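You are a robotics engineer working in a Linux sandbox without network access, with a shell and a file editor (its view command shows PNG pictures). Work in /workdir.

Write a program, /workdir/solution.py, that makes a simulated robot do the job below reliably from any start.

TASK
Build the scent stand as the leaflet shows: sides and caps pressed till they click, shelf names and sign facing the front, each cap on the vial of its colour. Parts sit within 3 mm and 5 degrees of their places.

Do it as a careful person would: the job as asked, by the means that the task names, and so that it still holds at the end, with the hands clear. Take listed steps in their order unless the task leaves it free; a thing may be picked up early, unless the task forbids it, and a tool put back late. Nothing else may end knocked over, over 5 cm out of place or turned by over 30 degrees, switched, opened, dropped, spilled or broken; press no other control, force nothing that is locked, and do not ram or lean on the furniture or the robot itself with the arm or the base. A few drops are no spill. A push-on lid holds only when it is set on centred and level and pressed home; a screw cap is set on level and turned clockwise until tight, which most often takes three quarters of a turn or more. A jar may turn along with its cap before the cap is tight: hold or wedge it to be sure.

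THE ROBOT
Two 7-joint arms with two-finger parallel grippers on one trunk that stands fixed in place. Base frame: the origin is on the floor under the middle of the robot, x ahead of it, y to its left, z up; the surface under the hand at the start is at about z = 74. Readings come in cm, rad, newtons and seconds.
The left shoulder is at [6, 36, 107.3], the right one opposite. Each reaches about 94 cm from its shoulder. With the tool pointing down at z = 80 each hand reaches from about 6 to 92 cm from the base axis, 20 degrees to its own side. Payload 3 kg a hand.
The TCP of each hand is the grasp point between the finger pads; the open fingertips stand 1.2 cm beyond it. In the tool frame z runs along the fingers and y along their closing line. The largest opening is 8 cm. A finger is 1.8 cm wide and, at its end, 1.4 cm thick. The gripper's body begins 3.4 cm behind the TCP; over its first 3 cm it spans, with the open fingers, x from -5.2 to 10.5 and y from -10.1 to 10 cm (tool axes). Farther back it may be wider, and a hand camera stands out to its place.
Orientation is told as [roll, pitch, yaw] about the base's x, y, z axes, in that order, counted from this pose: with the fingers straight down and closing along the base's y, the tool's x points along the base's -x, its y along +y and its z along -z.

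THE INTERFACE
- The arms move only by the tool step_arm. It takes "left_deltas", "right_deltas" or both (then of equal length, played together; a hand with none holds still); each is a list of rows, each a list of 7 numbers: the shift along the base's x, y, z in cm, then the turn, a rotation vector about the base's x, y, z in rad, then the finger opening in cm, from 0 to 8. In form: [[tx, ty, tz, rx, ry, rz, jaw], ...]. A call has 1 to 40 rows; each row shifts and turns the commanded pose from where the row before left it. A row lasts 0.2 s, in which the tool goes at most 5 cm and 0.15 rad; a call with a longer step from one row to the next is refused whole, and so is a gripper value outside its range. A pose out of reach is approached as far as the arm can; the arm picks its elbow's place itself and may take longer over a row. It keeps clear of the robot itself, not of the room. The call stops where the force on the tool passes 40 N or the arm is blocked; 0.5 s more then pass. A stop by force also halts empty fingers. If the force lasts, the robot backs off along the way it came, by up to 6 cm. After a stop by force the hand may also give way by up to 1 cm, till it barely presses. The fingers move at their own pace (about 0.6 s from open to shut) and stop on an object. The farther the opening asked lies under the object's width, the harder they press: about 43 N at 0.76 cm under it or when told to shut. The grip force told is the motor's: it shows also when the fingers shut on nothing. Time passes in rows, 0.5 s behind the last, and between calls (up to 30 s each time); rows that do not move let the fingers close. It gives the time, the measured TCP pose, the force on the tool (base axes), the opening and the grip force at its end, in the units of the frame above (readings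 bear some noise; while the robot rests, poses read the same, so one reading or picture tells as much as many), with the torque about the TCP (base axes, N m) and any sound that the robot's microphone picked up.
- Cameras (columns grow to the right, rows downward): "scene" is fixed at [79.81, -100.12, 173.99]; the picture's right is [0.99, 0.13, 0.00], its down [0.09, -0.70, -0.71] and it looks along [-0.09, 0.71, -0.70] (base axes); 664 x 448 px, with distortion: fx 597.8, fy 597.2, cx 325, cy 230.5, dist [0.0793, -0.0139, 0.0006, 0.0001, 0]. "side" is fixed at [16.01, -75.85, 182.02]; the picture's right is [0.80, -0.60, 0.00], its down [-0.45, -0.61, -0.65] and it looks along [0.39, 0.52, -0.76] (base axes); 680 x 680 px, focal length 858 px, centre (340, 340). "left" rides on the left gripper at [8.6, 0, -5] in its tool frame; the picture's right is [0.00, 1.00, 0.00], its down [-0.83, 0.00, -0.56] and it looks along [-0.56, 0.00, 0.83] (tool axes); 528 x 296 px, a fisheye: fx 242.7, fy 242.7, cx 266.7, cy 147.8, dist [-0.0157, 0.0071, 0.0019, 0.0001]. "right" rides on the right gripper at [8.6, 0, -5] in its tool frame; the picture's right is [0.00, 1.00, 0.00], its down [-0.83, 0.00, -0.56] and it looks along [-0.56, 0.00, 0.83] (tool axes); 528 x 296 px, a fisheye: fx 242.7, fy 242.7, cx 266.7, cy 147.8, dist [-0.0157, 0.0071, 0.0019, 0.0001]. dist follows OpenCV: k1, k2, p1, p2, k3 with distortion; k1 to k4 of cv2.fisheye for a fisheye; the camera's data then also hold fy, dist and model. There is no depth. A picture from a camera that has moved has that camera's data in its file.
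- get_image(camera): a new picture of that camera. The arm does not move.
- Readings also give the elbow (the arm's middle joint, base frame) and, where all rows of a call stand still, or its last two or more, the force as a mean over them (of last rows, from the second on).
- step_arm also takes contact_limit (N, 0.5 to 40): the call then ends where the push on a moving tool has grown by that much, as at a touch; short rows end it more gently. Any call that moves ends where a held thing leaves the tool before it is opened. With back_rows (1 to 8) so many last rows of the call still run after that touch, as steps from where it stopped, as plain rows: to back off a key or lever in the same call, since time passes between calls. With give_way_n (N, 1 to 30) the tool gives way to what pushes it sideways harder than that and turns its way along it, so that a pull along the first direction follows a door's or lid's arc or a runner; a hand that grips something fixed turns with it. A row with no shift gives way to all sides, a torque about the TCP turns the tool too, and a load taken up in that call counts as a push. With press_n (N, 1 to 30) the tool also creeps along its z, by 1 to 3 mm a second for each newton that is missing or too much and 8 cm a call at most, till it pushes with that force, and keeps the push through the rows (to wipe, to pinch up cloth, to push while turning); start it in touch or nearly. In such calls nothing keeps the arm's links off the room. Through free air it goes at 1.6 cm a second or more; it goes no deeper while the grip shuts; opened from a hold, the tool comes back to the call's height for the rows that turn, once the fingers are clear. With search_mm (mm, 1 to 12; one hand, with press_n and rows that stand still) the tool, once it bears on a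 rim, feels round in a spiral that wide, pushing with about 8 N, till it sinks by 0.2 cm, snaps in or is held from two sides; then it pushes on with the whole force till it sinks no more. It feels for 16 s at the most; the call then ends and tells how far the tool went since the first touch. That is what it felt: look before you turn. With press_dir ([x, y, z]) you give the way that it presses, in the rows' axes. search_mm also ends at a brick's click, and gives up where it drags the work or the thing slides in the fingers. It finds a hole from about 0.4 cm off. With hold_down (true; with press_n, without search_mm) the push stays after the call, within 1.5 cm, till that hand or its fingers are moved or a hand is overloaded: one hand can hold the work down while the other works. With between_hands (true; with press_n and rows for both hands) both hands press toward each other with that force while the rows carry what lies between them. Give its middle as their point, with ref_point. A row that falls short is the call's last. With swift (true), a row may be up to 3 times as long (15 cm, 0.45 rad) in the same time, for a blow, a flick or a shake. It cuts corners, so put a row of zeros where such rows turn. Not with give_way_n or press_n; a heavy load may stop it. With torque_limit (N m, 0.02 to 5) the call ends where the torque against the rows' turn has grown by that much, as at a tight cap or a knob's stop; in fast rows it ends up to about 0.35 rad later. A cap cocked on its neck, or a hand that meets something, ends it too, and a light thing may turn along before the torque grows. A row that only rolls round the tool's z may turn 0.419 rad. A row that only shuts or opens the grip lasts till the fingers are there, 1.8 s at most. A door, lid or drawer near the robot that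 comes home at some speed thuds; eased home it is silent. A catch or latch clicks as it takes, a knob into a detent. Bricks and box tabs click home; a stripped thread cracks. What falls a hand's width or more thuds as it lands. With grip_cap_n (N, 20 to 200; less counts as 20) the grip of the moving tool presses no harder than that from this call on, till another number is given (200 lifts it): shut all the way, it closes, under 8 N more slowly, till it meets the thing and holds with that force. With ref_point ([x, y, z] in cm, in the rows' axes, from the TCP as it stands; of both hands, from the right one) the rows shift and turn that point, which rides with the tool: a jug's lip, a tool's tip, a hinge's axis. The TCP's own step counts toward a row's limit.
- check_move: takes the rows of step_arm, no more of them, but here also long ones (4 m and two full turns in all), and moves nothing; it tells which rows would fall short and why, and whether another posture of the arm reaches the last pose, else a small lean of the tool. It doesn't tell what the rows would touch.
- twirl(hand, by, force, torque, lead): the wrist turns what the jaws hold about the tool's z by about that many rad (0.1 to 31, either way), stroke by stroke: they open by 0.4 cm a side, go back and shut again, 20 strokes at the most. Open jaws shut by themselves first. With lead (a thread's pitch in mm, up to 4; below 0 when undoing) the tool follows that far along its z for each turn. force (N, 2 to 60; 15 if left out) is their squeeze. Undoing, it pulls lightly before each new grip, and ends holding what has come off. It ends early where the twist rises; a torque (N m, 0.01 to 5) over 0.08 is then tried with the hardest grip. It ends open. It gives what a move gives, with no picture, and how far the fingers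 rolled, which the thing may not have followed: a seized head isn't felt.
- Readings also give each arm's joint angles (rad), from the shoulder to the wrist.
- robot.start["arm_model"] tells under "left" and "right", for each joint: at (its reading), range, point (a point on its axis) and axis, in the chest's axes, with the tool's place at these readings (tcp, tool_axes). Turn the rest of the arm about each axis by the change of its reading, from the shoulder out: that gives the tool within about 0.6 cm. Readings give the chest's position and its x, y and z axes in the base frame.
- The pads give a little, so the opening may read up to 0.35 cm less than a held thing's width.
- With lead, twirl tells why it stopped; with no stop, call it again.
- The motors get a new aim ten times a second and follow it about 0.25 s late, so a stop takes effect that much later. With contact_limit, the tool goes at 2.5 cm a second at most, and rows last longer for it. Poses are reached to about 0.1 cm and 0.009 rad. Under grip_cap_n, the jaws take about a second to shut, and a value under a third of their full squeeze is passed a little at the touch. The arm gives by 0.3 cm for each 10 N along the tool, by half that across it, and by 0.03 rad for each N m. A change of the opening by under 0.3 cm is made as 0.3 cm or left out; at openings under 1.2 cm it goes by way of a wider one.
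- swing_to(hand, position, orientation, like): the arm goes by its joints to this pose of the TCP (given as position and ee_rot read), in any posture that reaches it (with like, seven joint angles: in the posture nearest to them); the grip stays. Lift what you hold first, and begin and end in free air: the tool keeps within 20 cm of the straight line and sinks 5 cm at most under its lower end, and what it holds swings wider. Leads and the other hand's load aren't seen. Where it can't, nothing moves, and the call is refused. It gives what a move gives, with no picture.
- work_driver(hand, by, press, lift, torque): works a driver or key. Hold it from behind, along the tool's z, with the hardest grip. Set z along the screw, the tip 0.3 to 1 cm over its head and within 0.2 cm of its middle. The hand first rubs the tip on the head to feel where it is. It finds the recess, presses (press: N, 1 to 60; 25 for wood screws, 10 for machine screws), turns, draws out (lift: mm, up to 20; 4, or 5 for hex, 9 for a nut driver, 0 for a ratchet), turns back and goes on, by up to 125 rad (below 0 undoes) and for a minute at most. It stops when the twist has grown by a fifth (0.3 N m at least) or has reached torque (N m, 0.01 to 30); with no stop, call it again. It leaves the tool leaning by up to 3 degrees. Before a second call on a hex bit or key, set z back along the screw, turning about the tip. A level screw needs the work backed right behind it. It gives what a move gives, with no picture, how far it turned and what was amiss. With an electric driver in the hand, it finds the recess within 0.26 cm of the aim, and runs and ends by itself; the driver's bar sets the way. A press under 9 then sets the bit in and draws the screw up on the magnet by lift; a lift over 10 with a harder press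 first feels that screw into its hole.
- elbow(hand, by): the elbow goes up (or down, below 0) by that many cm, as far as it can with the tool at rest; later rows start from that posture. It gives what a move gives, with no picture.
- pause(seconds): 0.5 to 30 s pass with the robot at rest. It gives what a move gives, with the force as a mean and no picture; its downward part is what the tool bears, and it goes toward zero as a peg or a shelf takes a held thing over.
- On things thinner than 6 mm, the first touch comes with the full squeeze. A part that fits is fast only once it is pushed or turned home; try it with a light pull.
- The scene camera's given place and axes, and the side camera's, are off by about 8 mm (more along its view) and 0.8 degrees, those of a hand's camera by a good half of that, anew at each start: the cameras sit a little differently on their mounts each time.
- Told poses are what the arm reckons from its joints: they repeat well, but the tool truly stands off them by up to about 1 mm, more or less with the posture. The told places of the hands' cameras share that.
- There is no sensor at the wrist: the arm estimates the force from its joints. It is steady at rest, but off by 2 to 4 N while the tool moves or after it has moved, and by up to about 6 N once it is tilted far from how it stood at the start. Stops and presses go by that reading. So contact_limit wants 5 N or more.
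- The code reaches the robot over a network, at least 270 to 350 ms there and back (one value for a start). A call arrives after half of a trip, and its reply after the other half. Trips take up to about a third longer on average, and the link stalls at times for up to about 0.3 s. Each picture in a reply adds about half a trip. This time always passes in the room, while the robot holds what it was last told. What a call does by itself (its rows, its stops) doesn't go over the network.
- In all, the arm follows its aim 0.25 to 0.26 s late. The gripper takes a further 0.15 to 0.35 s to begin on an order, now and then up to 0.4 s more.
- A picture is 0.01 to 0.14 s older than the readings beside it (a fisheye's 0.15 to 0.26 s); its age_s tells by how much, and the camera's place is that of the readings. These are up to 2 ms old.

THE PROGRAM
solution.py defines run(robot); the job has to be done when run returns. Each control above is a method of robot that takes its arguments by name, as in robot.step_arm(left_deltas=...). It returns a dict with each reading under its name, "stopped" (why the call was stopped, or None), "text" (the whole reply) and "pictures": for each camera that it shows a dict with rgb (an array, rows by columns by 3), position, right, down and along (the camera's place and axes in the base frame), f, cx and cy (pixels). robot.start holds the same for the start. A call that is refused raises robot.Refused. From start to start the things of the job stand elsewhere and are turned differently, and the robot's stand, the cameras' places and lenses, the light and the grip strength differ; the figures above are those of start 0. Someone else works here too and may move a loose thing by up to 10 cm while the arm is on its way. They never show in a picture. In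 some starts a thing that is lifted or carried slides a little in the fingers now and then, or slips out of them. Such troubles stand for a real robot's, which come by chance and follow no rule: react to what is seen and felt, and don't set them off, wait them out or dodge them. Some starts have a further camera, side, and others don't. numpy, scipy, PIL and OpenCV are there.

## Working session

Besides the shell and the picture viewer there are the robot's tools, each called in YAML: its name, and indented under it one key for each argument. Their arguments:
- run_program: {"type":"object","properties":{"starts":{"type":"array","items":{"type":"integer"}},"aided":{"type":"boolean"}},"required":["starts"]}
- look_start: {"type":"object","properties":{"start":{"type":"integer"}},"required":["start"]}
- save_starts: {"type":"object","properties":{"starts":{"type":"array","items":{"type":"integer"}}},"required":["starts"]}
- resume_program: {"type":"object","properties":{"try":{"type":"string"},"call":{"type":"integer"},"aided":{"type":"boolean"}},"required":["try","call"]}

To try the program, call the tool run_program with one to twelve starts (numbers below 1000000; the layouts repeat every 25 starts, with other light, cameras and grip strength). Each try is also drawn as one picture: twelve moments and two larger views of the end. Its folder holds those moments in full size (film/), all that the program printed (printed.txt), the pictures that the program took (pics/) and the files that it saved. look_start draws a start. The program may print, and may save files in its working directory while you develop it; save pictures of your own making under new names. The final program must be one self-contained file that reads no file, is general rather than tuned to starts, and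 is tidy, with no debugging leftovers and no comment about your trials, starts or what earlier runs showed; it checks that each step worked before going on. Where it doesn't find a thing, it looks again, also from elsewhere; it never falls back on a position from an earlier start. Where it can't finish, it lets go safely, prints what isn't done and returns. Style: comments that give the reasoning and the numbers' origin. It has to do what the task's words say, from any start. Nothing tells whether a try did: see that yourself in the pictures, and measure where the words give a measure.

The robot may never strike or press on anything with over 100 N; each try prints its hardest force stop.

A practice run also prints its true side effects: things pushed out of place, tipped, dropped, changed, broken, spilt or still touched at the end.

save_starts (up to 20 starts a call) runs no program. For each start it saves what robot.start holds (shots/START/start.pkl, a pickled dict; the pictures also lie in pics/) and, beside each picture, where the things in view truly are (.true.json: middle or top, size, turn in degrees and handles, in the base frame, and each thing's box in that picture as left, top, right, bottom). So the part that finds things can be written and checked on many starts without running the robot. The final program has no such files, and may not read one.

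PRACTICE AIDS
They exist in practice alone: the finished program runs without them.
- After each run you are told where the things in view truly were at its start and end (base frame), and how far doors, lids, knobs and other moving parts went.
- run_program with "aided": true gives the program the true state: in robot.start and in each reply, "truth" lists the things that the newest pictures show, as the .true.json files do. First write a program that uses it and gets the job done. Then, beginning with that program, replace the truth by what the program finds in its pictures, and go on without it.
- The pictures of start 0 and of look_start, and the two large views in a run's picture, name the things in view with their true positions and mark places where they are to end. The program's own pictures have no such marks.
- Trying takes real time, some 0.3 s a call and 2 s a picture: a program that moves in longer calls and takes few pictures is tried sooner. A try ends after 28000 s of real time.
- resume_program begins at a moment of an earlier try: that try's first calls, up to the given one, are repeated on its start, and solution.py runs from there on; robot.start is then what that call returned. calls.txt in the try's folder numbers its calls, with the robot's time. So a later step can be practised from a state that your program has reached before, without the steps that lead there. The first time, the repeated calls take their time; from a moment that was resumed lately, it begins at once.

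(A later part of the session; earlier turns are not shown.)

```bash
cd /workdir && ls && wc -l src/*.py exp/trace.py && cat build.sh && cat exp/trace.py
```

```text
__pycache__
build.sh
exp
lg.sh
mont.py
pics
resume.txt
runs
shots
solution.py
src
start0
truth.py
up.py
v
   106 src/10_geometry.py
   288 src/20_parts.py
   101 src/25_gripper.py
   269 src/30_sight.py
   221 src/35_finder.py
   206 src/50_arm.py
   277 src/60_planner.py
   217 src/70_scene.py
   326 src/80_job.py
   105 exp/trace.py
  2116 total
#!/bin/sh
cd /workdir; if [ "$1" = final ]; then cat src/*.py > solution.py; else cat src/*.py exp/trace.py > solution.py; fi; python -m py_compile solution.py && wc -l solution.py; python exp/lint.py


# ======================= development tracing (not part of the final program) =======================
import pickle, time, traceback, re, os
_log=open('log.txt','w',buffering=1); _S={'job':None,'n':0,'calls':0}
def _say(*a):
    t=_S["job"].link.readings.get("t",0) if _S["job"] else 0
    print('%6.1f c%d'%(t,_S['calls']),*a,file=_log)
def _f(x,n=2): return '['+' '.join('%.*f'%(n,v) for v in np.ravel(x))+']'
def _hl(T): return 'h%.0f l%.0f'%(heading_of(np.cross(T[:3,1],UP)),np.degrees(np.arcsin(np.clip(-T[2,0],-1,1))))
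_call=Link.call
def _tcall(self,control,**a):
    _S['calls']+=1; r=_call(self,control,**a); side='left' if 'left_deltas' in a or a.get('hand')=='left' else 'right'
    opts={k:v for k,v in a.items() if 'deltas' not in k and k not in('press_dir','position','orientation','like')}; heard=re.findall(r'heard:[^\n]*',r['text']); rows=np.array(a.get(side+'_deltas',[[0]*7]))
    if opts or r['stopped'] or heard or not rows[:,:6].any():
        _say('    ',side[0],opts or '',_f(r[side+'_position']),'F',_f(r[side+'_contact_force'],1),'open',r[side+'_opening'],(r['stopped'] or '').replace('the force on the tool','F').split(';')[0][:110],*heard,*re.findall(r'went since[^\n]*',r['text']))
    return r
Link.call=_tcall
def _overlay(v,things,scale=2):
    im=cv2.resize(v.rgb*(0.6+0.4*v.usable[...,None]).astype(np.float32),None,fx=scale,fy=scale,interpolation=cv2.INTER_CUBIC)
    P,N,I=v.edge_samples(things)
    if len(P):
        off,w=v.edge_offsets(P,N,2.5)
        for u,o,ww in zip((v.project(P)+.5)*scale-.5,off,w): cv2.circle(im,(int(round(u[0])),int(round(u[1]))),1,(0,255,0) if abs(o)<1 and ww>.1 else (255,0,255),-1)
    return np.ascontiguousarray(np.clip(im,0,255).astype(np.uint8)[:,:,::-1])
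_look=Scene.look
def _tlook(self,arm):
    _S['calls']+=1; robot=self.link.robot
    class Spy:
        def get_image(s,**k): r=robot.get_image(**k); _S['truth']=r.get('truth'); return r
    self.link.robot=Spy()
    try: v=_look(self,arm)
    finally: self.link.robot=robot
    v.number=_S['calls']
    _S.setdefault('looks',{})[v.number]=dict(side=arm.side,tool=v.tool,aim=arm.aim,opening=arm.reading('opening'),mount=arm.told_mount@arm.mount,poses={t.name:t.pose.copy() for t in self.things()},mounted=[t.name for t in self.stand],load=arm.load and arm.load.name,hold=arm.hold,truth=_S['truth'])
    return v
Scene.look=_tlook
_fit=fit
def fit(views,bodies,things,reaches,calibrate=False):
    _fit(views,bodies,things,reaches,calibrate)
    if len(views)==1 and reaches and not _S.get('quiet'):
        v=views[0]; _say('   fit',v.number,*['%s%s %s %s s%.2f/%.2f n%d'%(b.things[0].name,'+'*(len(b.things)>1),_f(b.moved[:3]),_f(np.degrees(b.moved[3:]),1),b.support,b.weakest,b.samples) for b in bodies])
        cv2.imwrite('fit%03d.jpg'%v.number,_overlay(v,things),[1,88])
_search=search
def search(thing,*a,**k):
    _S['quiet']=True; q=_search(thing,*a,**k); _S['quiet']=False
    if q<.55 or _S['job'].planner: _say('  search',thing.name,'%.2f'%q,thing.pose is not None and _f(thing.middle,1)+' up'+_f(thing.pose[2,:3],1))
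    return q
_hp=held_pose
def held_pose(thing,view,things):
    _S['quiet']=True; P0=thing.pose; P,s=_hp(thing,view,things); _S['quiet']=False
    M=inverse(view.tool)@P@inverse(P0)@view.tool; tr=''
    for t in _S.get('truth') or []:
        d=np.array(t['centre'])-apply(P0,thing.shape.middle)
        if np.linalg.norm(d)<2.5 and t['name'].split()[-1]=={'sign':'board'}.get(thing.kind,thing.kind): tr='TRUE off%s tilt %s'%(_f(d),t['tilt'])
    _say('   held',view.number,thing.name,_f(M[:3,3]),_f(np.degrees(turn_between(np.eye(4),M)),1),'s%.2f'%s,tr)
    return P,s
_mc=mark_evidence
def mark_evidence(thing,*a):
    r=_mc(thing,*a); _S.setdefault('mc',{}).setdefault(thing.name,[]).append('%.1f'%r); return r
def _wrap(cls,name):
    f=getattr(cls,name,None)
    if f is None: return
    def g(self,*a,**k):
        d=[x.name if isinstance(x,Thing) else '%s %.2f %s > %s grip%s'%(x.arm.side,x.score,_hl(x.pick),_hl(x.place),_f(x.grip.tool[:3,3],1)) if isinstance(x,Plan) else '' for x in a]
        _say(name,*d)
        try: return f(self,*a,**k)
        except Trouble as e:
            if not getattr(e,'said',0): e.said=1; _say('!!',name,type(e).__name__,e); _S.setdefault('troubles',[]).append('c%d %s %s: %s'%(_S['calls'],name,d[0] if d else '',str(e)[-60:]))
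            raise
        finally:
            if name=='survey':
                _say(_S.get('mc'),[_f(as_values(a.mount),3) for a in self.arms]); _say({t.name:_f(t.middle[:2],1)+'%.0f'%heading_of(t.pose[:3,0]) for t in self.things()})
    setattr(cls,name,g)
for _n in 'survey take set_down insert seek push_home hand_over inspect recover'.split(): _wrap(Job,_n)
Job.note=lambda self,part,short,heard: _say('  ==',part.name,'short %.2f'%short,re.findall('heard:[^\n]*',heard))
def _state(j): return dict(things=[(t.pose,t.mounted,{k:v for k,v in vars(t).items() if isinstance(v,(bool,int,float))}) for t in [j.board,j.rack]+j.parts],room=vars(j.room),arms=[(a.mount,a.aim,a.jaw,a.strained) for a in j.arms],start=_S['start'],calls=_S['calls'])
_mount=Job.mount
def _tmount(self,*a):
    if not any(arm.load for arm in self.arms): pickle.dump(_state(self),open('ck%03d.pkl'%_S['calls'],'wb'))
    return _mount(self,*a)
Job.mount=_tmount
_init=Job.__init__
class _Proxy:
    def __init__(s,robot,start): s._r=robot; s.start=start
    def __getattr__(s,k): return getattr(s._r,k)
def _tinit(self,robot):
    _S['job']=None; ck=None
    if 'arm_model' not in robot.start or robot.start['t']>0: ck=pickle.load(open(open('/workdir/resume.txt').read().strip(),'rb'))
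    _S['start']=ck['start'] if ck else {**robot.start,'pictures':{k:{a:b for a,b in p.items() if a!='rgb'} for k,p in robot.start['pictures'].items()}}
    _init(self,_Proxy(robot,_S['start']) if ck else robot); _S['job']=self
    if ck:
        _S['calls']=ck['calls']; self.room=Room.__new__(Room); vars(self.room).update(ck['room']); self.planner=Planner(self.arms,self.room); self.prepare=lambda:None
        self.link.readings=robot.start if 'left_position' in robot.start else robot.pause(seconds=0.5)
        for t,(p,m,o) in zip([self.board,self.rack]+self.parts,ck['things']): vars(t).update(o); t.pose,t.mounted=p,m
        for a,st in zip(self.arms,ck['arms']): a.mount,a.aim,a.jaw,a.strained=st
Job.__init__=_tinit
_run=run
def run(robot):
    t0=time.time()
    try: _run(robot)
    except Exception: _say(traceback.format_exc()); print(traceback.format_exc().strip().split('\n')[-1][-80:])
    finally:
        j=_S['job']; pickle.dump(dict(looks=_S.get('looks'),clutter=j.room and j.room.clutter,inland=j.room and j.room.inland),open('looks.pkl','wb'))
        _say('real %.0f s'%(time.time()-t0),'mounted',sum(p.mounted for p in j.parts))
```

```bash
cd /workdir && cat src/10_geometry.py src/20_parts.py src/25_gripper.py
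```

```text
import copy
import itertools
from collections import Counter, namedtuple
from contextlib import suppress
from functools import cache, cached_property

import cv2
import numpy as np
from scipy import ndimage
from scipy.spatial import cKDTree
from scipy.spatial.transform import Rotation

# ---------------------------------------------------------------------------
# Poses: 4 x 4 matrices, lengths in cm
# ---------------------------------------------------------------------------

UP = np.array([0.0, 0.0, 1.0])
TABLE = 74.0  # height of the table top, as the robot's description gives it
FINGERS_DOWN = np.diag([-1.0, 1.0, -1.0])  # tool axes at roll = pitch = yaw = 0


def pose(place=(0, 0, 0), axes=np.eye(3)):
    matrix = np.eye(4)
    matrix[:3, :3], matrix[:3, 3] = axes, place
    return matrix


def inverse(matrix):
    return pose(-matrix[:3, 3] @ matrix[:3, :3], matrix[:3, :3].T)


def apply(matrix, points):
    return np.asarray(points) @ matrix[:3, :3].T + matrix[:3, 3]


def shifted(matrix, by):
    return pose(matrix[:3, 3] + by, matrix[:3, :3])


def backed(tool, by):
    """A tool's pose, drawn back along its fingers."""
    return shifted(tool, -by * tool[:3, 2])


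def turn(vector):
    """Rotation matrix of a rotation vector (rad)."""
    return cv2.Rodrigues(np.asarray(vector, float))[0]


def turn_between(start, end):
    """Rotation vector, in the base's axes, that takes one pose's axes to another's."""
    return Rotation.from_matrix(end[:3, :3] @ start[:3, :3].T).as_rotvec()


def about(axis, degrees):
    return turn(np.eye(3)['xyz'.index(axis)] * np.radians(degrees))


def heading_of(vector):
    return np.degrees(np.arctan2(vector[1], vector[0]))


def swing_between(start, end):
    """Rotation vector of the least turn that takes one direction to another."""
    axis = np.cross(start, end)
    return unit(axis) * np.arctan2(np.linalg.norm(axis), start @ end)


def tilt_of(directions):
    """Degrees from straight up."""
    return np.degrees(np.arccos(np.clip(directions[..., 2], -1, 1)))


def carried(frames, points):
    """Points given in a frame, for each of an array of frames."""
    return np.float32(points) @ np.float32(frames[:, :3, :3]).transpose(0, 2, 1) + np.float32(frames[:, None, :3, 3])


def unit(vectors):
    return vectors / (np.linalg.norm(vectors, axis=-1, keepdims=True) + 1e-12)


def tool_axes(heading, lean=0.0):
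    """Tool axes whose camera looks toward `heading`, the fingers leaning that way by `lean`.

    The fingers always close level.  A positive lean lowers the hand camera, a negative one raises it.
    """
    return about('z', heading) @ about('y', -lean) @ FINGERS_DOWN


def spaced(low, high, step):
    """Evenly spaced numbers from low to high, ends included, at most `step` apart."""
    return np.linspace(low, high, max(2, int(np.ceil((high - low) / step - 1e-9)) + 1))


def lattice(low, high, step):
    """Evenly spaced points that fill a box; it may be flat."""
    return np.array(list(itertools.product(*(spaced(a, b, step) if b > a else [a] for a, b in zip(low, high)))))


def box_distance(points, low, high):
    """Signed distance of points from a box that lies along the axes."""
    excess = np.maximum(np.asarray(low) - points, points - np.asarray(high))
    return np.linalg.norm(np.maximum(excess, 0), axis=-1) + np.minimum(excess.max(axis=-1), 0)


# ---------------------------------------------------------------------------
# The kit: shapes of its parts and what the leaflet asks for
# ---------------------------------------------------------------------------

# What tells a part's front from its back: on the face with this normal, the points `ink` differ from
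# the points `blank`, in the direction `colour` of (log red/green, log blue/green, log brightness).
Mark = namedtuple('Mark', 'normal ink blank colour')
BRIGHTER = np.array([0.0, 0.0, 1.0])


class Shape:
    """A part in its own frame: solids (to hide and to hit things), visible edges and coloured skin."""

    EDGE_STEP = 0.4  # spacing of edge samples: about 3 px from the usual viewing distance
    SKIN_STEP = 0.6  # spacing of skin samples: finer than the thinnest piece of the gripper

    def __init__(self, kind, tone):
        self.kind, self.tone = kind, tone
        self.mark = None  # only where the outline does not show the front
        self.boxes, self.rods, self.hulls, self.edges, self.faces = [], [], [], [], []

    def line(self, start, end):
        start, end = np.array(start, float), np.array(end, float)
        length = np.linalg.norm(end - start)
        inset = min(0.3, 0.3 * length)  # corners are rounded and blurred
        along = spaced(inset, length - inset, self.EDGE_STEP)[:, None]
        self.edges.append((start + along * unit(end - start), unit(end - start) + 0 * along))

    def loop(self, corners):
        for start, end in zip(corners, corners[1:] + corners[:1]):
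            self.line(start, end)

    def rectangle(self, x, half_x, half_y, z):
        self.loop([(x + i * half_x, j * half_y, z) for i, j in ((-1, -1), (1, -1), (1, 1), (-1, 1))])

    def ring(self, x, y, radius, z):
        angle = np.linspace(0, 2 * np.pi, max(12, int(20 * radius)), endpoint=False)
        cos, sin = np.cos(angle), np.sin(angle)
        self.edges.append((np.c_[x + radius * cos, y + radius * sin, z + 0 * cos], np.c_[-sin, cos, 0 * cos]))

    def block(self, half_x, half_y, height, top_tone=None):
        """A box that stands on z = 0, with all its edges."""
        self.box((-half_x, -half_y, 0), (half_x, half_y, height), top_tone)
        self.rectangle(0, half_x, half_y, 0)
        self.rectangle(0, half_x, half_y, height)
        for x, y in itertools.product((-half_x, half_x), (-half_y, half_y)):
            self.line((x, y, 0), (x, y, height))

    def box(self, low, high, top_tone=None):
        self.boxes.append((np.array(low, float), np.array(high, float)))
        self.hulls.append(np.array(list(itertools.product(*np.linspace(low, high, 3).T))))
        for axis, (sign, level) in itertools.product(range(3), ((-1, low), (1, high))):
            points = lattice(*(np.where(np.arange(3) == axis, level, end) for end in (low, high)), self.SKIN_STEP)
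            self.faces.append((points, sign * np.eye(3)[axis] + 0 * points, top_tone if (axis, sign) == (2, 1) else None))

    def rod(self, x, y, radius, bottom, top, tone=None, top_tone=None):
        """A cylinder along z; its outline depends on the view, so it has no fixed edges."""
        self.rods.append((x, y, radius, bottom, top))
        angle = np.linspace(0, 2 * np.pi, max(6, int(12 * radius)), endpoint=False)
        outward = np.c_[np.cos(angle), np.sin(angle), 0 * angle]
        self.hulls.append(np.vstack([(x, y, z) + radius * outward for z in (bottom, top)]))
        for z in spaced(bottom, top, self.SKIN_STEP):
            self.faces.append(((x, y, z) + radius * outward, outward, tone))
        disc = np.vstack([np.zeros((1, 3))] + [r * outward for r in spaced(0, radius, self.SKIN_STEP)[1:-1]])
        self.faces.append(((x, y, top) + disc, UP + 0 * disc, top_tone))
        self.faces.append(((x, y, bottom) + disc, 0 * disc - UP, top_tone))

    def finish(self):
        self.edge_points = np.vstack([points for points, _ in self.edges])
        self.edge_tangents = np.vstack([tangents for _, tangents in self.edges])
        self.edge_numbers = np.concatenate([[k] * len(points) for k, (points, _) in enumerate(self.edges)])
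        skin = np.vstack([points for points, _, _ in self.faces])
        normals = np.vstack([normals for _, normals, _ in self.faces])
        tones = np.concatenate([[tone or self.tone] * len(points) for points, _, tone in self.faces])
        outside = self.distance(skin + 0.05 * normals) > 0
        self.skin, self.normals, self.tones = skin[outside], normals[outside], tones[outside]
        self.low, self.high = self.skin.min(axis=0), self.skin.max(axis=0)
        self.middle = (self.low + self.high) / 2
        self.radius = np.linalg.norm(self.high - self.middle)
        return self

    def distance(self, points):
        """Signed distance of points from the solid."""
        distances = [box_distance(points, low, high) for low, high in self.boxes]
        for x, y, radius, bottom, top in self.rods:
            radial = np.stack([np.hypot(points[..., 0] - x, points[..., 1] - y), points[..., 2]], axis=-1)
            distances.append(box_distance(radial, (-radius, bottom), (radius, top)))
        return np.min(distances, axis=0)

    def outline(self, eye):
        """Edge samples seen from `eye` (in this frame): points, tangents and the number of each edge."""
        points, tangents, numbers = [self.edge_points], [self.edge_tangents], [self.edge_numbers]
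        for k, (x, y, radius, bottom, top) in enumerate(self.rods):
            toward = np.arctan2(eye[1] - y, eye[0] - x)
            spread = np.arccos(min(1.0, radius / (np.hypot(eye[0] - x, eye[1] - y) + 1e-9)))
            heights = spaced(bottom + 0.25, top - 0.25, self.EDGE_STEP)[:, None]
            for j, angle in enumerate((toward - spread, toward + spread)):
                points.append((x + radius * np.cos(angle), y + radius * np.sin(angle), 0) + heights * UP)
                tangents.append(UP + 0 * heights)
                numbers.append(np.full(len(heights), len(self.edges) + 2 * k + j))
        return np.vstack(points), np.vstack(tangents), np.concatenate(numbers)

    def hides(self, eye, points, shrink=0.03):
        """Which of the sight lines from `eye` to the points pass through the solid."""
        rays = points - eye + 1e-9
        hidden = np.zeros(len(points), bool)
        for low, high in self.boxes:
            first, second = (low + shrink - eye) / rays, (high - shrink - eye) / rays
            enter, leave = np.minimum(first, second).max(axis=1), np.maximum(first, second).min(axis=1)
            hidden |= np.maximum(enter, 0) < np.minimum(leave, 1)
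        for x, y, radius, bottom, top in self.rods:
            offset = eye[:2] - (x, y)
            square = (rays[:, :2] ** 2).sum(axis=1)
            nearest = -(rays[:, :2] @ offset) / square
            half = np.sqrt(np.maximum(nearest ** 2 - (offset @ offset - (radius - shrink) ** 2) / square, 0))
            first, second = (bottom + shrink - eye[2]) / rays[:, 2], (top - shrink - eye[2]) / rays[:, 2]
            enter = np.maximum(nearest - half, np.minimum(first, second))
            leave = np.minimum(nearest + half, np.maximum(first, second))
            hidden |= np.maximum(enter, 0) < np.minimum(leave, 1)
        return hidden


# Sizes of the kit in cm, measured on its parts.  Every part's frame has x to the right and y to the
# back, as seen from the stand's front, and its origin in the middle of the face that it stands on.
FRONT = np.array([0.0, -1.0, 0.0])
PLANK = 1.8            # thickness of the board and the shelves
SIDE_X = 8.5           # the slots, and so the sides and all pegs, stand this far from the middle
TENON = 1.0            # a side's tenon reaches this far into its slot
STEP_FRONTS = (-8.7, -3.5, 1.7, 6.9)  # three steps and the post
STEP_TOPS = (1.85, 4.85, 7.85, 13.6)
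PEG_YS = (-6.1, -0.9, 4.3, 7.8)
PEG = 1.2              # height of a peg
POCKET_X, POCKET_RADIUS, POCKET_DEPTH = 4.0, 1.6, 1.0
VIAL_HEIGHT = 5.9
CAP_HEIGHT = 1.8
CAP_OVERLAP = 1.35     # a cap that is home reaches this far down the neck
RACK_HEIGHT, RACK_SLOT_X = 1.6, 3.0

# The leaflet, from the lowest shelf in front to the highest: the shelf, its left vial, its right vial.
LEAFLET = (('brown', 'orange', 'blue'), ('pink', 'red', 'purple'), ('cream', 'yellow', 'green'))


def board_shape():
    shape = Shape('board', 'brown')
    shape.block(10.95, 9.45, PLANK)  # 22 x 19 less the bevel
    for x in (-SIDE_X, SIDE_X):
        shape.rectangle(x, 0.7, 4.12, PLANK)
    shape.loop([(-2.15, -5.95, PLANK), (2.15, -5.95, PLANK), (0, -8.4, PLANK)])  # the arrow at the front
    arrow = lattice((-0.7, -7.2, PLANK), (0.7, -6.4, PLANK), 0.2)
    shape.mark = Mark(UP, arrow, np.vstack([arrow + (x, 0, 0) for x in (-4, 4)]), BRIGHTER)
    return shape.finish()


def add_side(shape, x=0.0, z=0.0):
    """A stepped side with its shoulder at height z."""
    profile = [(STEP_FRONTS[0], z)]
    for front, back, height, peg_y in zip(STEP_FRONTS, STEP_FRONTS[1:] + (8.7,), STEP_TOPS, PEG_YS):
        top = z + height
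        shape.box((x - 0.6, front, z), (x + 0.6, back, top))
        shape.rod(x, peg_y, 0.37, top, top + PEG)
        shape.ring(x, peg_y, 0.37, top + PEG)
        profile += [(front, top), (back, top)]
    profile.append((8.7, z))
    shape.box((x - 0.6, -4, z - TENON), (x + 0.6, 4, z))
    for face in (x - 0.6, x + 0.6):
        shape.loop([(face, *corner) for corner in profile + [(4, z), (4, z - TENON), (-4, z - TENON), (-4, z)]])
    for corner in profile:
        shape.line((x - 0.6, *corner), (x + 0.6, *corner))


def side_shape():
    shape = Shape('side', 'beech')
    add_side(shape)
    return shape.finish()


def rack_shape(loaded=False):
    shape = Shape('rack', 'beech')
    shape.block(5.45, 6.0, RACK_HEIGHT)
    for x in (-RACK_SLOT_X, RACK_SLOT_X) if loaded else ():
        add_side(shape, x, RACK_HEIGHT)
    return shape.finish()


def shelf_shape(colour, left_scent, right_scent):
    shape = Shape('shelf', colour)
    shape.block(10.97, 2.39, PLANK)
    swatch = lattice((-8.8, -2.4, 0.7), (-7.6, -2.4, 1.1), 0.2)  # each name has its vial's colour beside it
    shape.mark = Mark(FRONT, swatch, swatch * (-1, 1, 1), unit(hue_of(left_scent) - hue_of(right_scent)))
    for sign in (-1, 1):
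        shape.ring(sign * SIDE_X, 0, 0.43, PLANK)
        shape.ring(sign * SIDE_X, 0, 0.43, 0)
        shape.ring(sign * POCKET_X, 0, POCKET_RADIUS, PLANK)
    return shape.finish()


def sign_shape():
    shape = Shape('sign', 'black')
    shape.block(10.96, 0.89, 4.2, 'sheen')
    title, beside = lattice((-3.6, -0.9, 2.5), (3.6, -0.9, 3.2), 0.2), lattice((5, -0.9, 2.5), (9, -0.9, 3.2), 0.2)
    shape.mark = Mark(FRONT, title, np.vstack([beside, beside * (-1, 1, 1)]), BRIGHTER)
    return shape.finish()


def vial_shape(colour):
    shape = Shape('vial', colour)
    shape.rod(0, 0, 1.5, 0, 4.5, colour, 'glass')
    shape.rod(0, 0, 0.9, 4.5, VIAL_HEIGHT - 0.03, 'glass', 'cream')
    for z in (0.08, 0.48, 4.36):  # the bevelled foot, and the label's edges
        shape.ring(0, 0, 1.5, z)
    shape.ring(0, 0, 0.73, VIAL_HEIGHT)  # the white stopper
    return shape.finish()


def cap_shape(colour):
    shape = Shape('cap', colour)
    shape.rod(0, 0, 1.33, 0, CAP_HEIGHT - 0.08)  # the top's rim is bevelled
    shape.ring(0, 0, 1.3, CAP_HEIGHT - 0.06)
    shape.ring(0, 0, 1.33, 0.05)
    return shape.finish()


def resting(shape, axes):
    """The pose in which a shape, turned as by `axes`, settles on the table, with its middle over the origin."""
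    down = -axes[2]
    face = np.sign(down) * (np.abs(down) == np.abs(down).max())
    if not shape.boxes and abs(down[2]) < 0.7:
        face = unit(down * (1, 1, 0))
    axes = turn(swing_between(axes @ face, -UP)) @ axes
    return pose(np.r_[-axes[:2] @ shape.middle, TABLE - (shape.skin @ axes[2]).min()], axes)


class Thing:
    """A part of the kit, with all that is known about where it is and where it belongs.

    It belongs at `seat`, in the frame of the first of its `bearers`, and slides into that by `depth`.
    """

    def __init__(self, name, shape, bearers=(), seat=(0, 0, 0), depth=0.0):
        self.name, self.shape, self.kind = name, shape, shape.kind
        self.bearers, self.seat, self.depth = list(bearers), pose(seat), depth
        self.round = not shape.boxes
        self.clicks = self.kind in ('side', 'cap')
        self.pose = None
        self.mounted = False
        self.pushes = 0  # how often it was pushed with the fingertips

    @property
    def middle(self):
        return apply(self.pose, self.shape.middle)

    @property
    def upright(self):
        return tilt_of(self.pose[:3, 2]) < 8  # more than a fit is off by

    @property
    def home(self):
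        bearer = self.bearers[0]
        return (bearer.pose if bearer.mounted else bearer.home) @ self.seat

    def gap_to(self, other_pose):
        """How far any point of it is from where another pose has it; a round thing may be spun."""
        points = self.shape.skin * ((0, 0, 1) if self.round else 1)
        return np.linalg.norm(apply(self.pose, points) - apply(other_pose, points), axis=1).max()

    def at(self, other_pose):
        """A stand-in for this thing at another pose, to plan with."""
        twin = copy.copy(self)
        twin.pose = other_pose
        return twin


def make_kit():
    """The board, and the other parts in the order of the leaflet's steps."""
    board = Thing('board', board_shape())
    board.mounted = True
    sides = [Thing(f'{hand} side', side_shape(), [board], (x, 0, PLANK), TENON)
             for hand, x in (('left', -SIDE_X), ('right', SIDE_X))]
    shelves, vials, caps = [], [], []
    for (colour, *scents), y, z in zip(LEAFLET, PEG_YS, STEP_TOPS):
        shelves.append(Thing(f'{colour} shelf', shelf_shape(colour, *scents), [board] + sides, (0, y, PLANK + z), PEG))
        for scent, x in zip(scents, (-POCKET_X, POCKET_X)):
            vials.append(Thing(f'{scent} vial', vial_shape(scent), shelves[-1:], (x, 0, PLANK - POCKET_DEPTH), POCKET_DEPTH))
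            caps.append(Thing(f'{scent} cap', cap_shape(scent), vials[-1:], (0, 0, VIAL_HEIGHT - CAP_OVERLAP), CAP_OVERLAP))
    sign = Thing('sign', sign_shape(), [board] + sides, (0, PEG_YS[-1], PLANK + STEP_TOPS[-1]), PEG)
    return board, sides + shelves + [sign] + vials + caps


# ---------------------------------------------------------------------------
# The gripper's shape (from the robot's description and its own pictures), and how it can hold each part
# ---------------------------------------------------------------------------

FINGERTIP = 1.2  # beyond the TCP


def finger_boxes(opening):
    """Both fingers, in the tool frame: the slim end, then the shank that thickens outward."""
    inner = opening / 2
    pieces = ((0.9, 1.4, -0.6, FINGERTIP), (1.0, 2.0, -1.5, -0.6), (1.1, 2.6, -3.4, -1.5))
    return [((-half_width, y, back), (half_width, y + thickness, front))
            for half_width, thickness, back, front in pieces for y in (inner, -inner - thickness)]


BODY_BOXES = (((-2.2, -10.3, -6.0), (2.2, 10.3, -3.4)),    # the body widens toward the wrist
              ((-3.2, -10.3, -11.0), (3.2, 10.3, -6.0)),
              ((-5.4, -2.0, -8.6), (0, 2.0, -4.6)),        # the box on its back
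              ((7.4, -1.5, -8.5), (11.4, 1.5, -4.9)),      # the camera
              ((0, -1.5, -10.5), (10.5, 1.5, -7.0)),       # the camera's stalk
              ((-4.6, -4.6, -24.0), (4.6, 4.6, -11.0)))    # flange and last link
# In the forearm's frame: the wrist's housing, the cheek that passes it on one side, and the forearm proper.
FOREARM_BOXES = (((-5, -5, -5), (5, 3, 5)), ((-22, 3, -5), (5, 13, 5)), ((-36, -5.5, -5.5), (-18, 5.5, 5.5)))


def surface(boxes, step):
    """Points on the faces of boxes."""
    grids = [lattice(low, high, step) for low, high in boxes]
    return np.vstack([grid[box_distance(grid, *box) > -1e-6] for grid, box in zip(grids, boxes)])


@cache
def finger_points(opening):
    return surface(finger_boxes(opening), 0.7)


BODY_POINTS = np.vstack([surface(BODY_BOXES[:-1], 1.1), surface(BODY_BOXES[-1:], 2.5)])
FOREARM_POINTS = surface(FOREARM_BOXES, 2.5)

# The tool's pose in the part's frame; the opening to come in with; the part's width there; and
# how good a grip it is, 0 being the best.
Grip = namedtuple('Grip', 'tool opening width flaw')
PLAY = 1.3  # the fingers come in opened this much wider than the part

# Where a part can be held: a point between the pads, the part's axis along which they close, its width there,
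# how far beyond the TCP that point may lie (the fingertips must stay off the table), and the flaw.
SITES = {
    # Best is the third step: it is over the tenon, so a press does not tip the side, and near the middle of
    # its weight.  The second step and the post leave the arm more freedom.  A fallen side is taken by its edges.
    'side': [((0, 2.7, 6.8), 'x', 1.2, (0,), 0), ((0, -2.4, 3.8), 'x', 1.2, (0,), 0.45), ((0, 7.8, 12.4), 'x', 1.2, (0,), 0.7),
             ((0, -2.4, 1.925), 'z', 5.85, (0.8, 1.1), 0.8), ((0, 7.8, 10.5), 'y', 1.8, (0.8, 1.1), 0.9)],
    'shelf': [((x, 0, 0.9), axis, width, backs, (x / 7) ** 2) for x in (-6.8, -3.4, 0, 3.4, 6.8)
              for axis, width, backs in (('y', 4.8, (0.55, 0.75, 0.95, 1.15)), ('z', 1.8, (0,))) if axis == 'y' or abs(x) != 3.4],
    'sign': [((x, 0, z), 'y', 1.8, (0,), 0.15 * (z - 2.4) + (x / 7) ** 2) for x in (-6, -3, 0, 3, 6) for z in (2.4, 3.0, 3.6)]
            + [((x, 0, 2.1), 'z', 4.2, (0.55, 0.85), (x / 7) ** 2) for x in (-6, -3, 0, 3, 6)],
    'vial': [((0, 0, z), 'y', 3.0, (back,), 0.15 * abs(z - 3) + 0.4 * (z < 2)) for z, back in ((3, 0.2), (3.3, 0.3), (3.5, 0.5), (1.2, 0.2))]
            + [((0, 0, VIAL_HEIGHT / 2), 'z', VIAL_HEIGHT, (0.2,), 1.0)],
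    'cap': [((0, 0, 0.9), 'y', 2.7, (0.5, 0.65, 0.8, 0.95), 0), ((0, 0, 0.9), 'z', CAP_HEIGHT, (0.2,), 1.0)]
           + [((0, 0, z), 'y', 2.7, (0.95,), 0.5) for z in (0.45, 1.35)]}
CLOSING_ALONG = {'x': tool_axes(90), 'y': tool_axes(0), 'z': about('x', 90) @ tool_axes(0)}


@cache
def plain_grips(shape):
    """Grips at the SITES from all round, but for those in which the gripper would run into the part."""
    grips = []
    for point, axis, width, backs, flaw in SITES[shape.kind]:
        for back, lean, roll in itertools.product(backs, range(-180, 180, 5), (0, 180) if shape.boxes else (0,)):
            axes = CLOSING_ALONG[axis] @ about('y', lean) @ about('z', roll)
            grip = Grip(pose(point - back * axes[:, 2], axes), width + PLAY, width, flaw + 0.5 * (back - backs[0]))
            if shape.distance(apply(grip.tool, np.vstack([finger_points(grip.opening), BODY_POINTS[::3]]))).min() > 0.25:
                grips.append(grip)
    return grips


def pocket_grips(shape):
    """A shelf can be pinched from pocket to pocket, which needs no room beside it and lets the tool lean out
    to a far one; or, less firmly, from a pocket to the end."""
    wall = np.sqrt(POCKET_RADIUS ** 2 - 0.9 ** 2)  # where a finger's two corners meet a pocket's wall
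    inner, outer, end = POCKET_X - wall, POCKET_X + wall, shape.high[0]
    pinches = [(0, 2 * inner, 0.3)] + [(sign * (outer + end) / 2, end - outer, 1.2) for sign in (-1, 1)]
    grips = []
    for (x, width, flaw), heading, lean in itertools.product(pinches, (90, -90), range(-32, 33, 4)):
        axes = tool_axes(heading, lean)
        corner = np.array([x, 0, PLANK - POCKET_DEPTH + 0.15])  # the fingers' lowest corner just clears the floor
        tcp = corner + (0.9 * abs(axes[2, 0]) - 0.45 * axes[2, 2]) * UP - (FINGERTIP - 0.45) * axes[:, 2]
        grips.append(Grip(pose(tcp, axes), width + 1.2, width, flaw + (lean / 35) ** 2))
    return grips


def grips_for(thing):
    return plain_grips(thing.shape) + (pocket_grips(thing.shape) if thing.kind == 'shelf' and thing.upright else [])


def pushes_for(thing):
    """Shut fingertips on a cap's top, or on the peg that stands over the middle of a side's tenon."""
    point = np.array([0, PEG_YS[1], STEP_TOPS[1] + PEG]) if thing.kind == 'side' else CAP_HEIGHT * UP
    return [Grip(pose(point - FINGERTIP * axes[:, 2], axes), 0, 0, 0)
            for axes in (tool_axes(heading, lean) for heading in (0, 90, 180, 270) for lean in range(-20, 21, 5))]
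```

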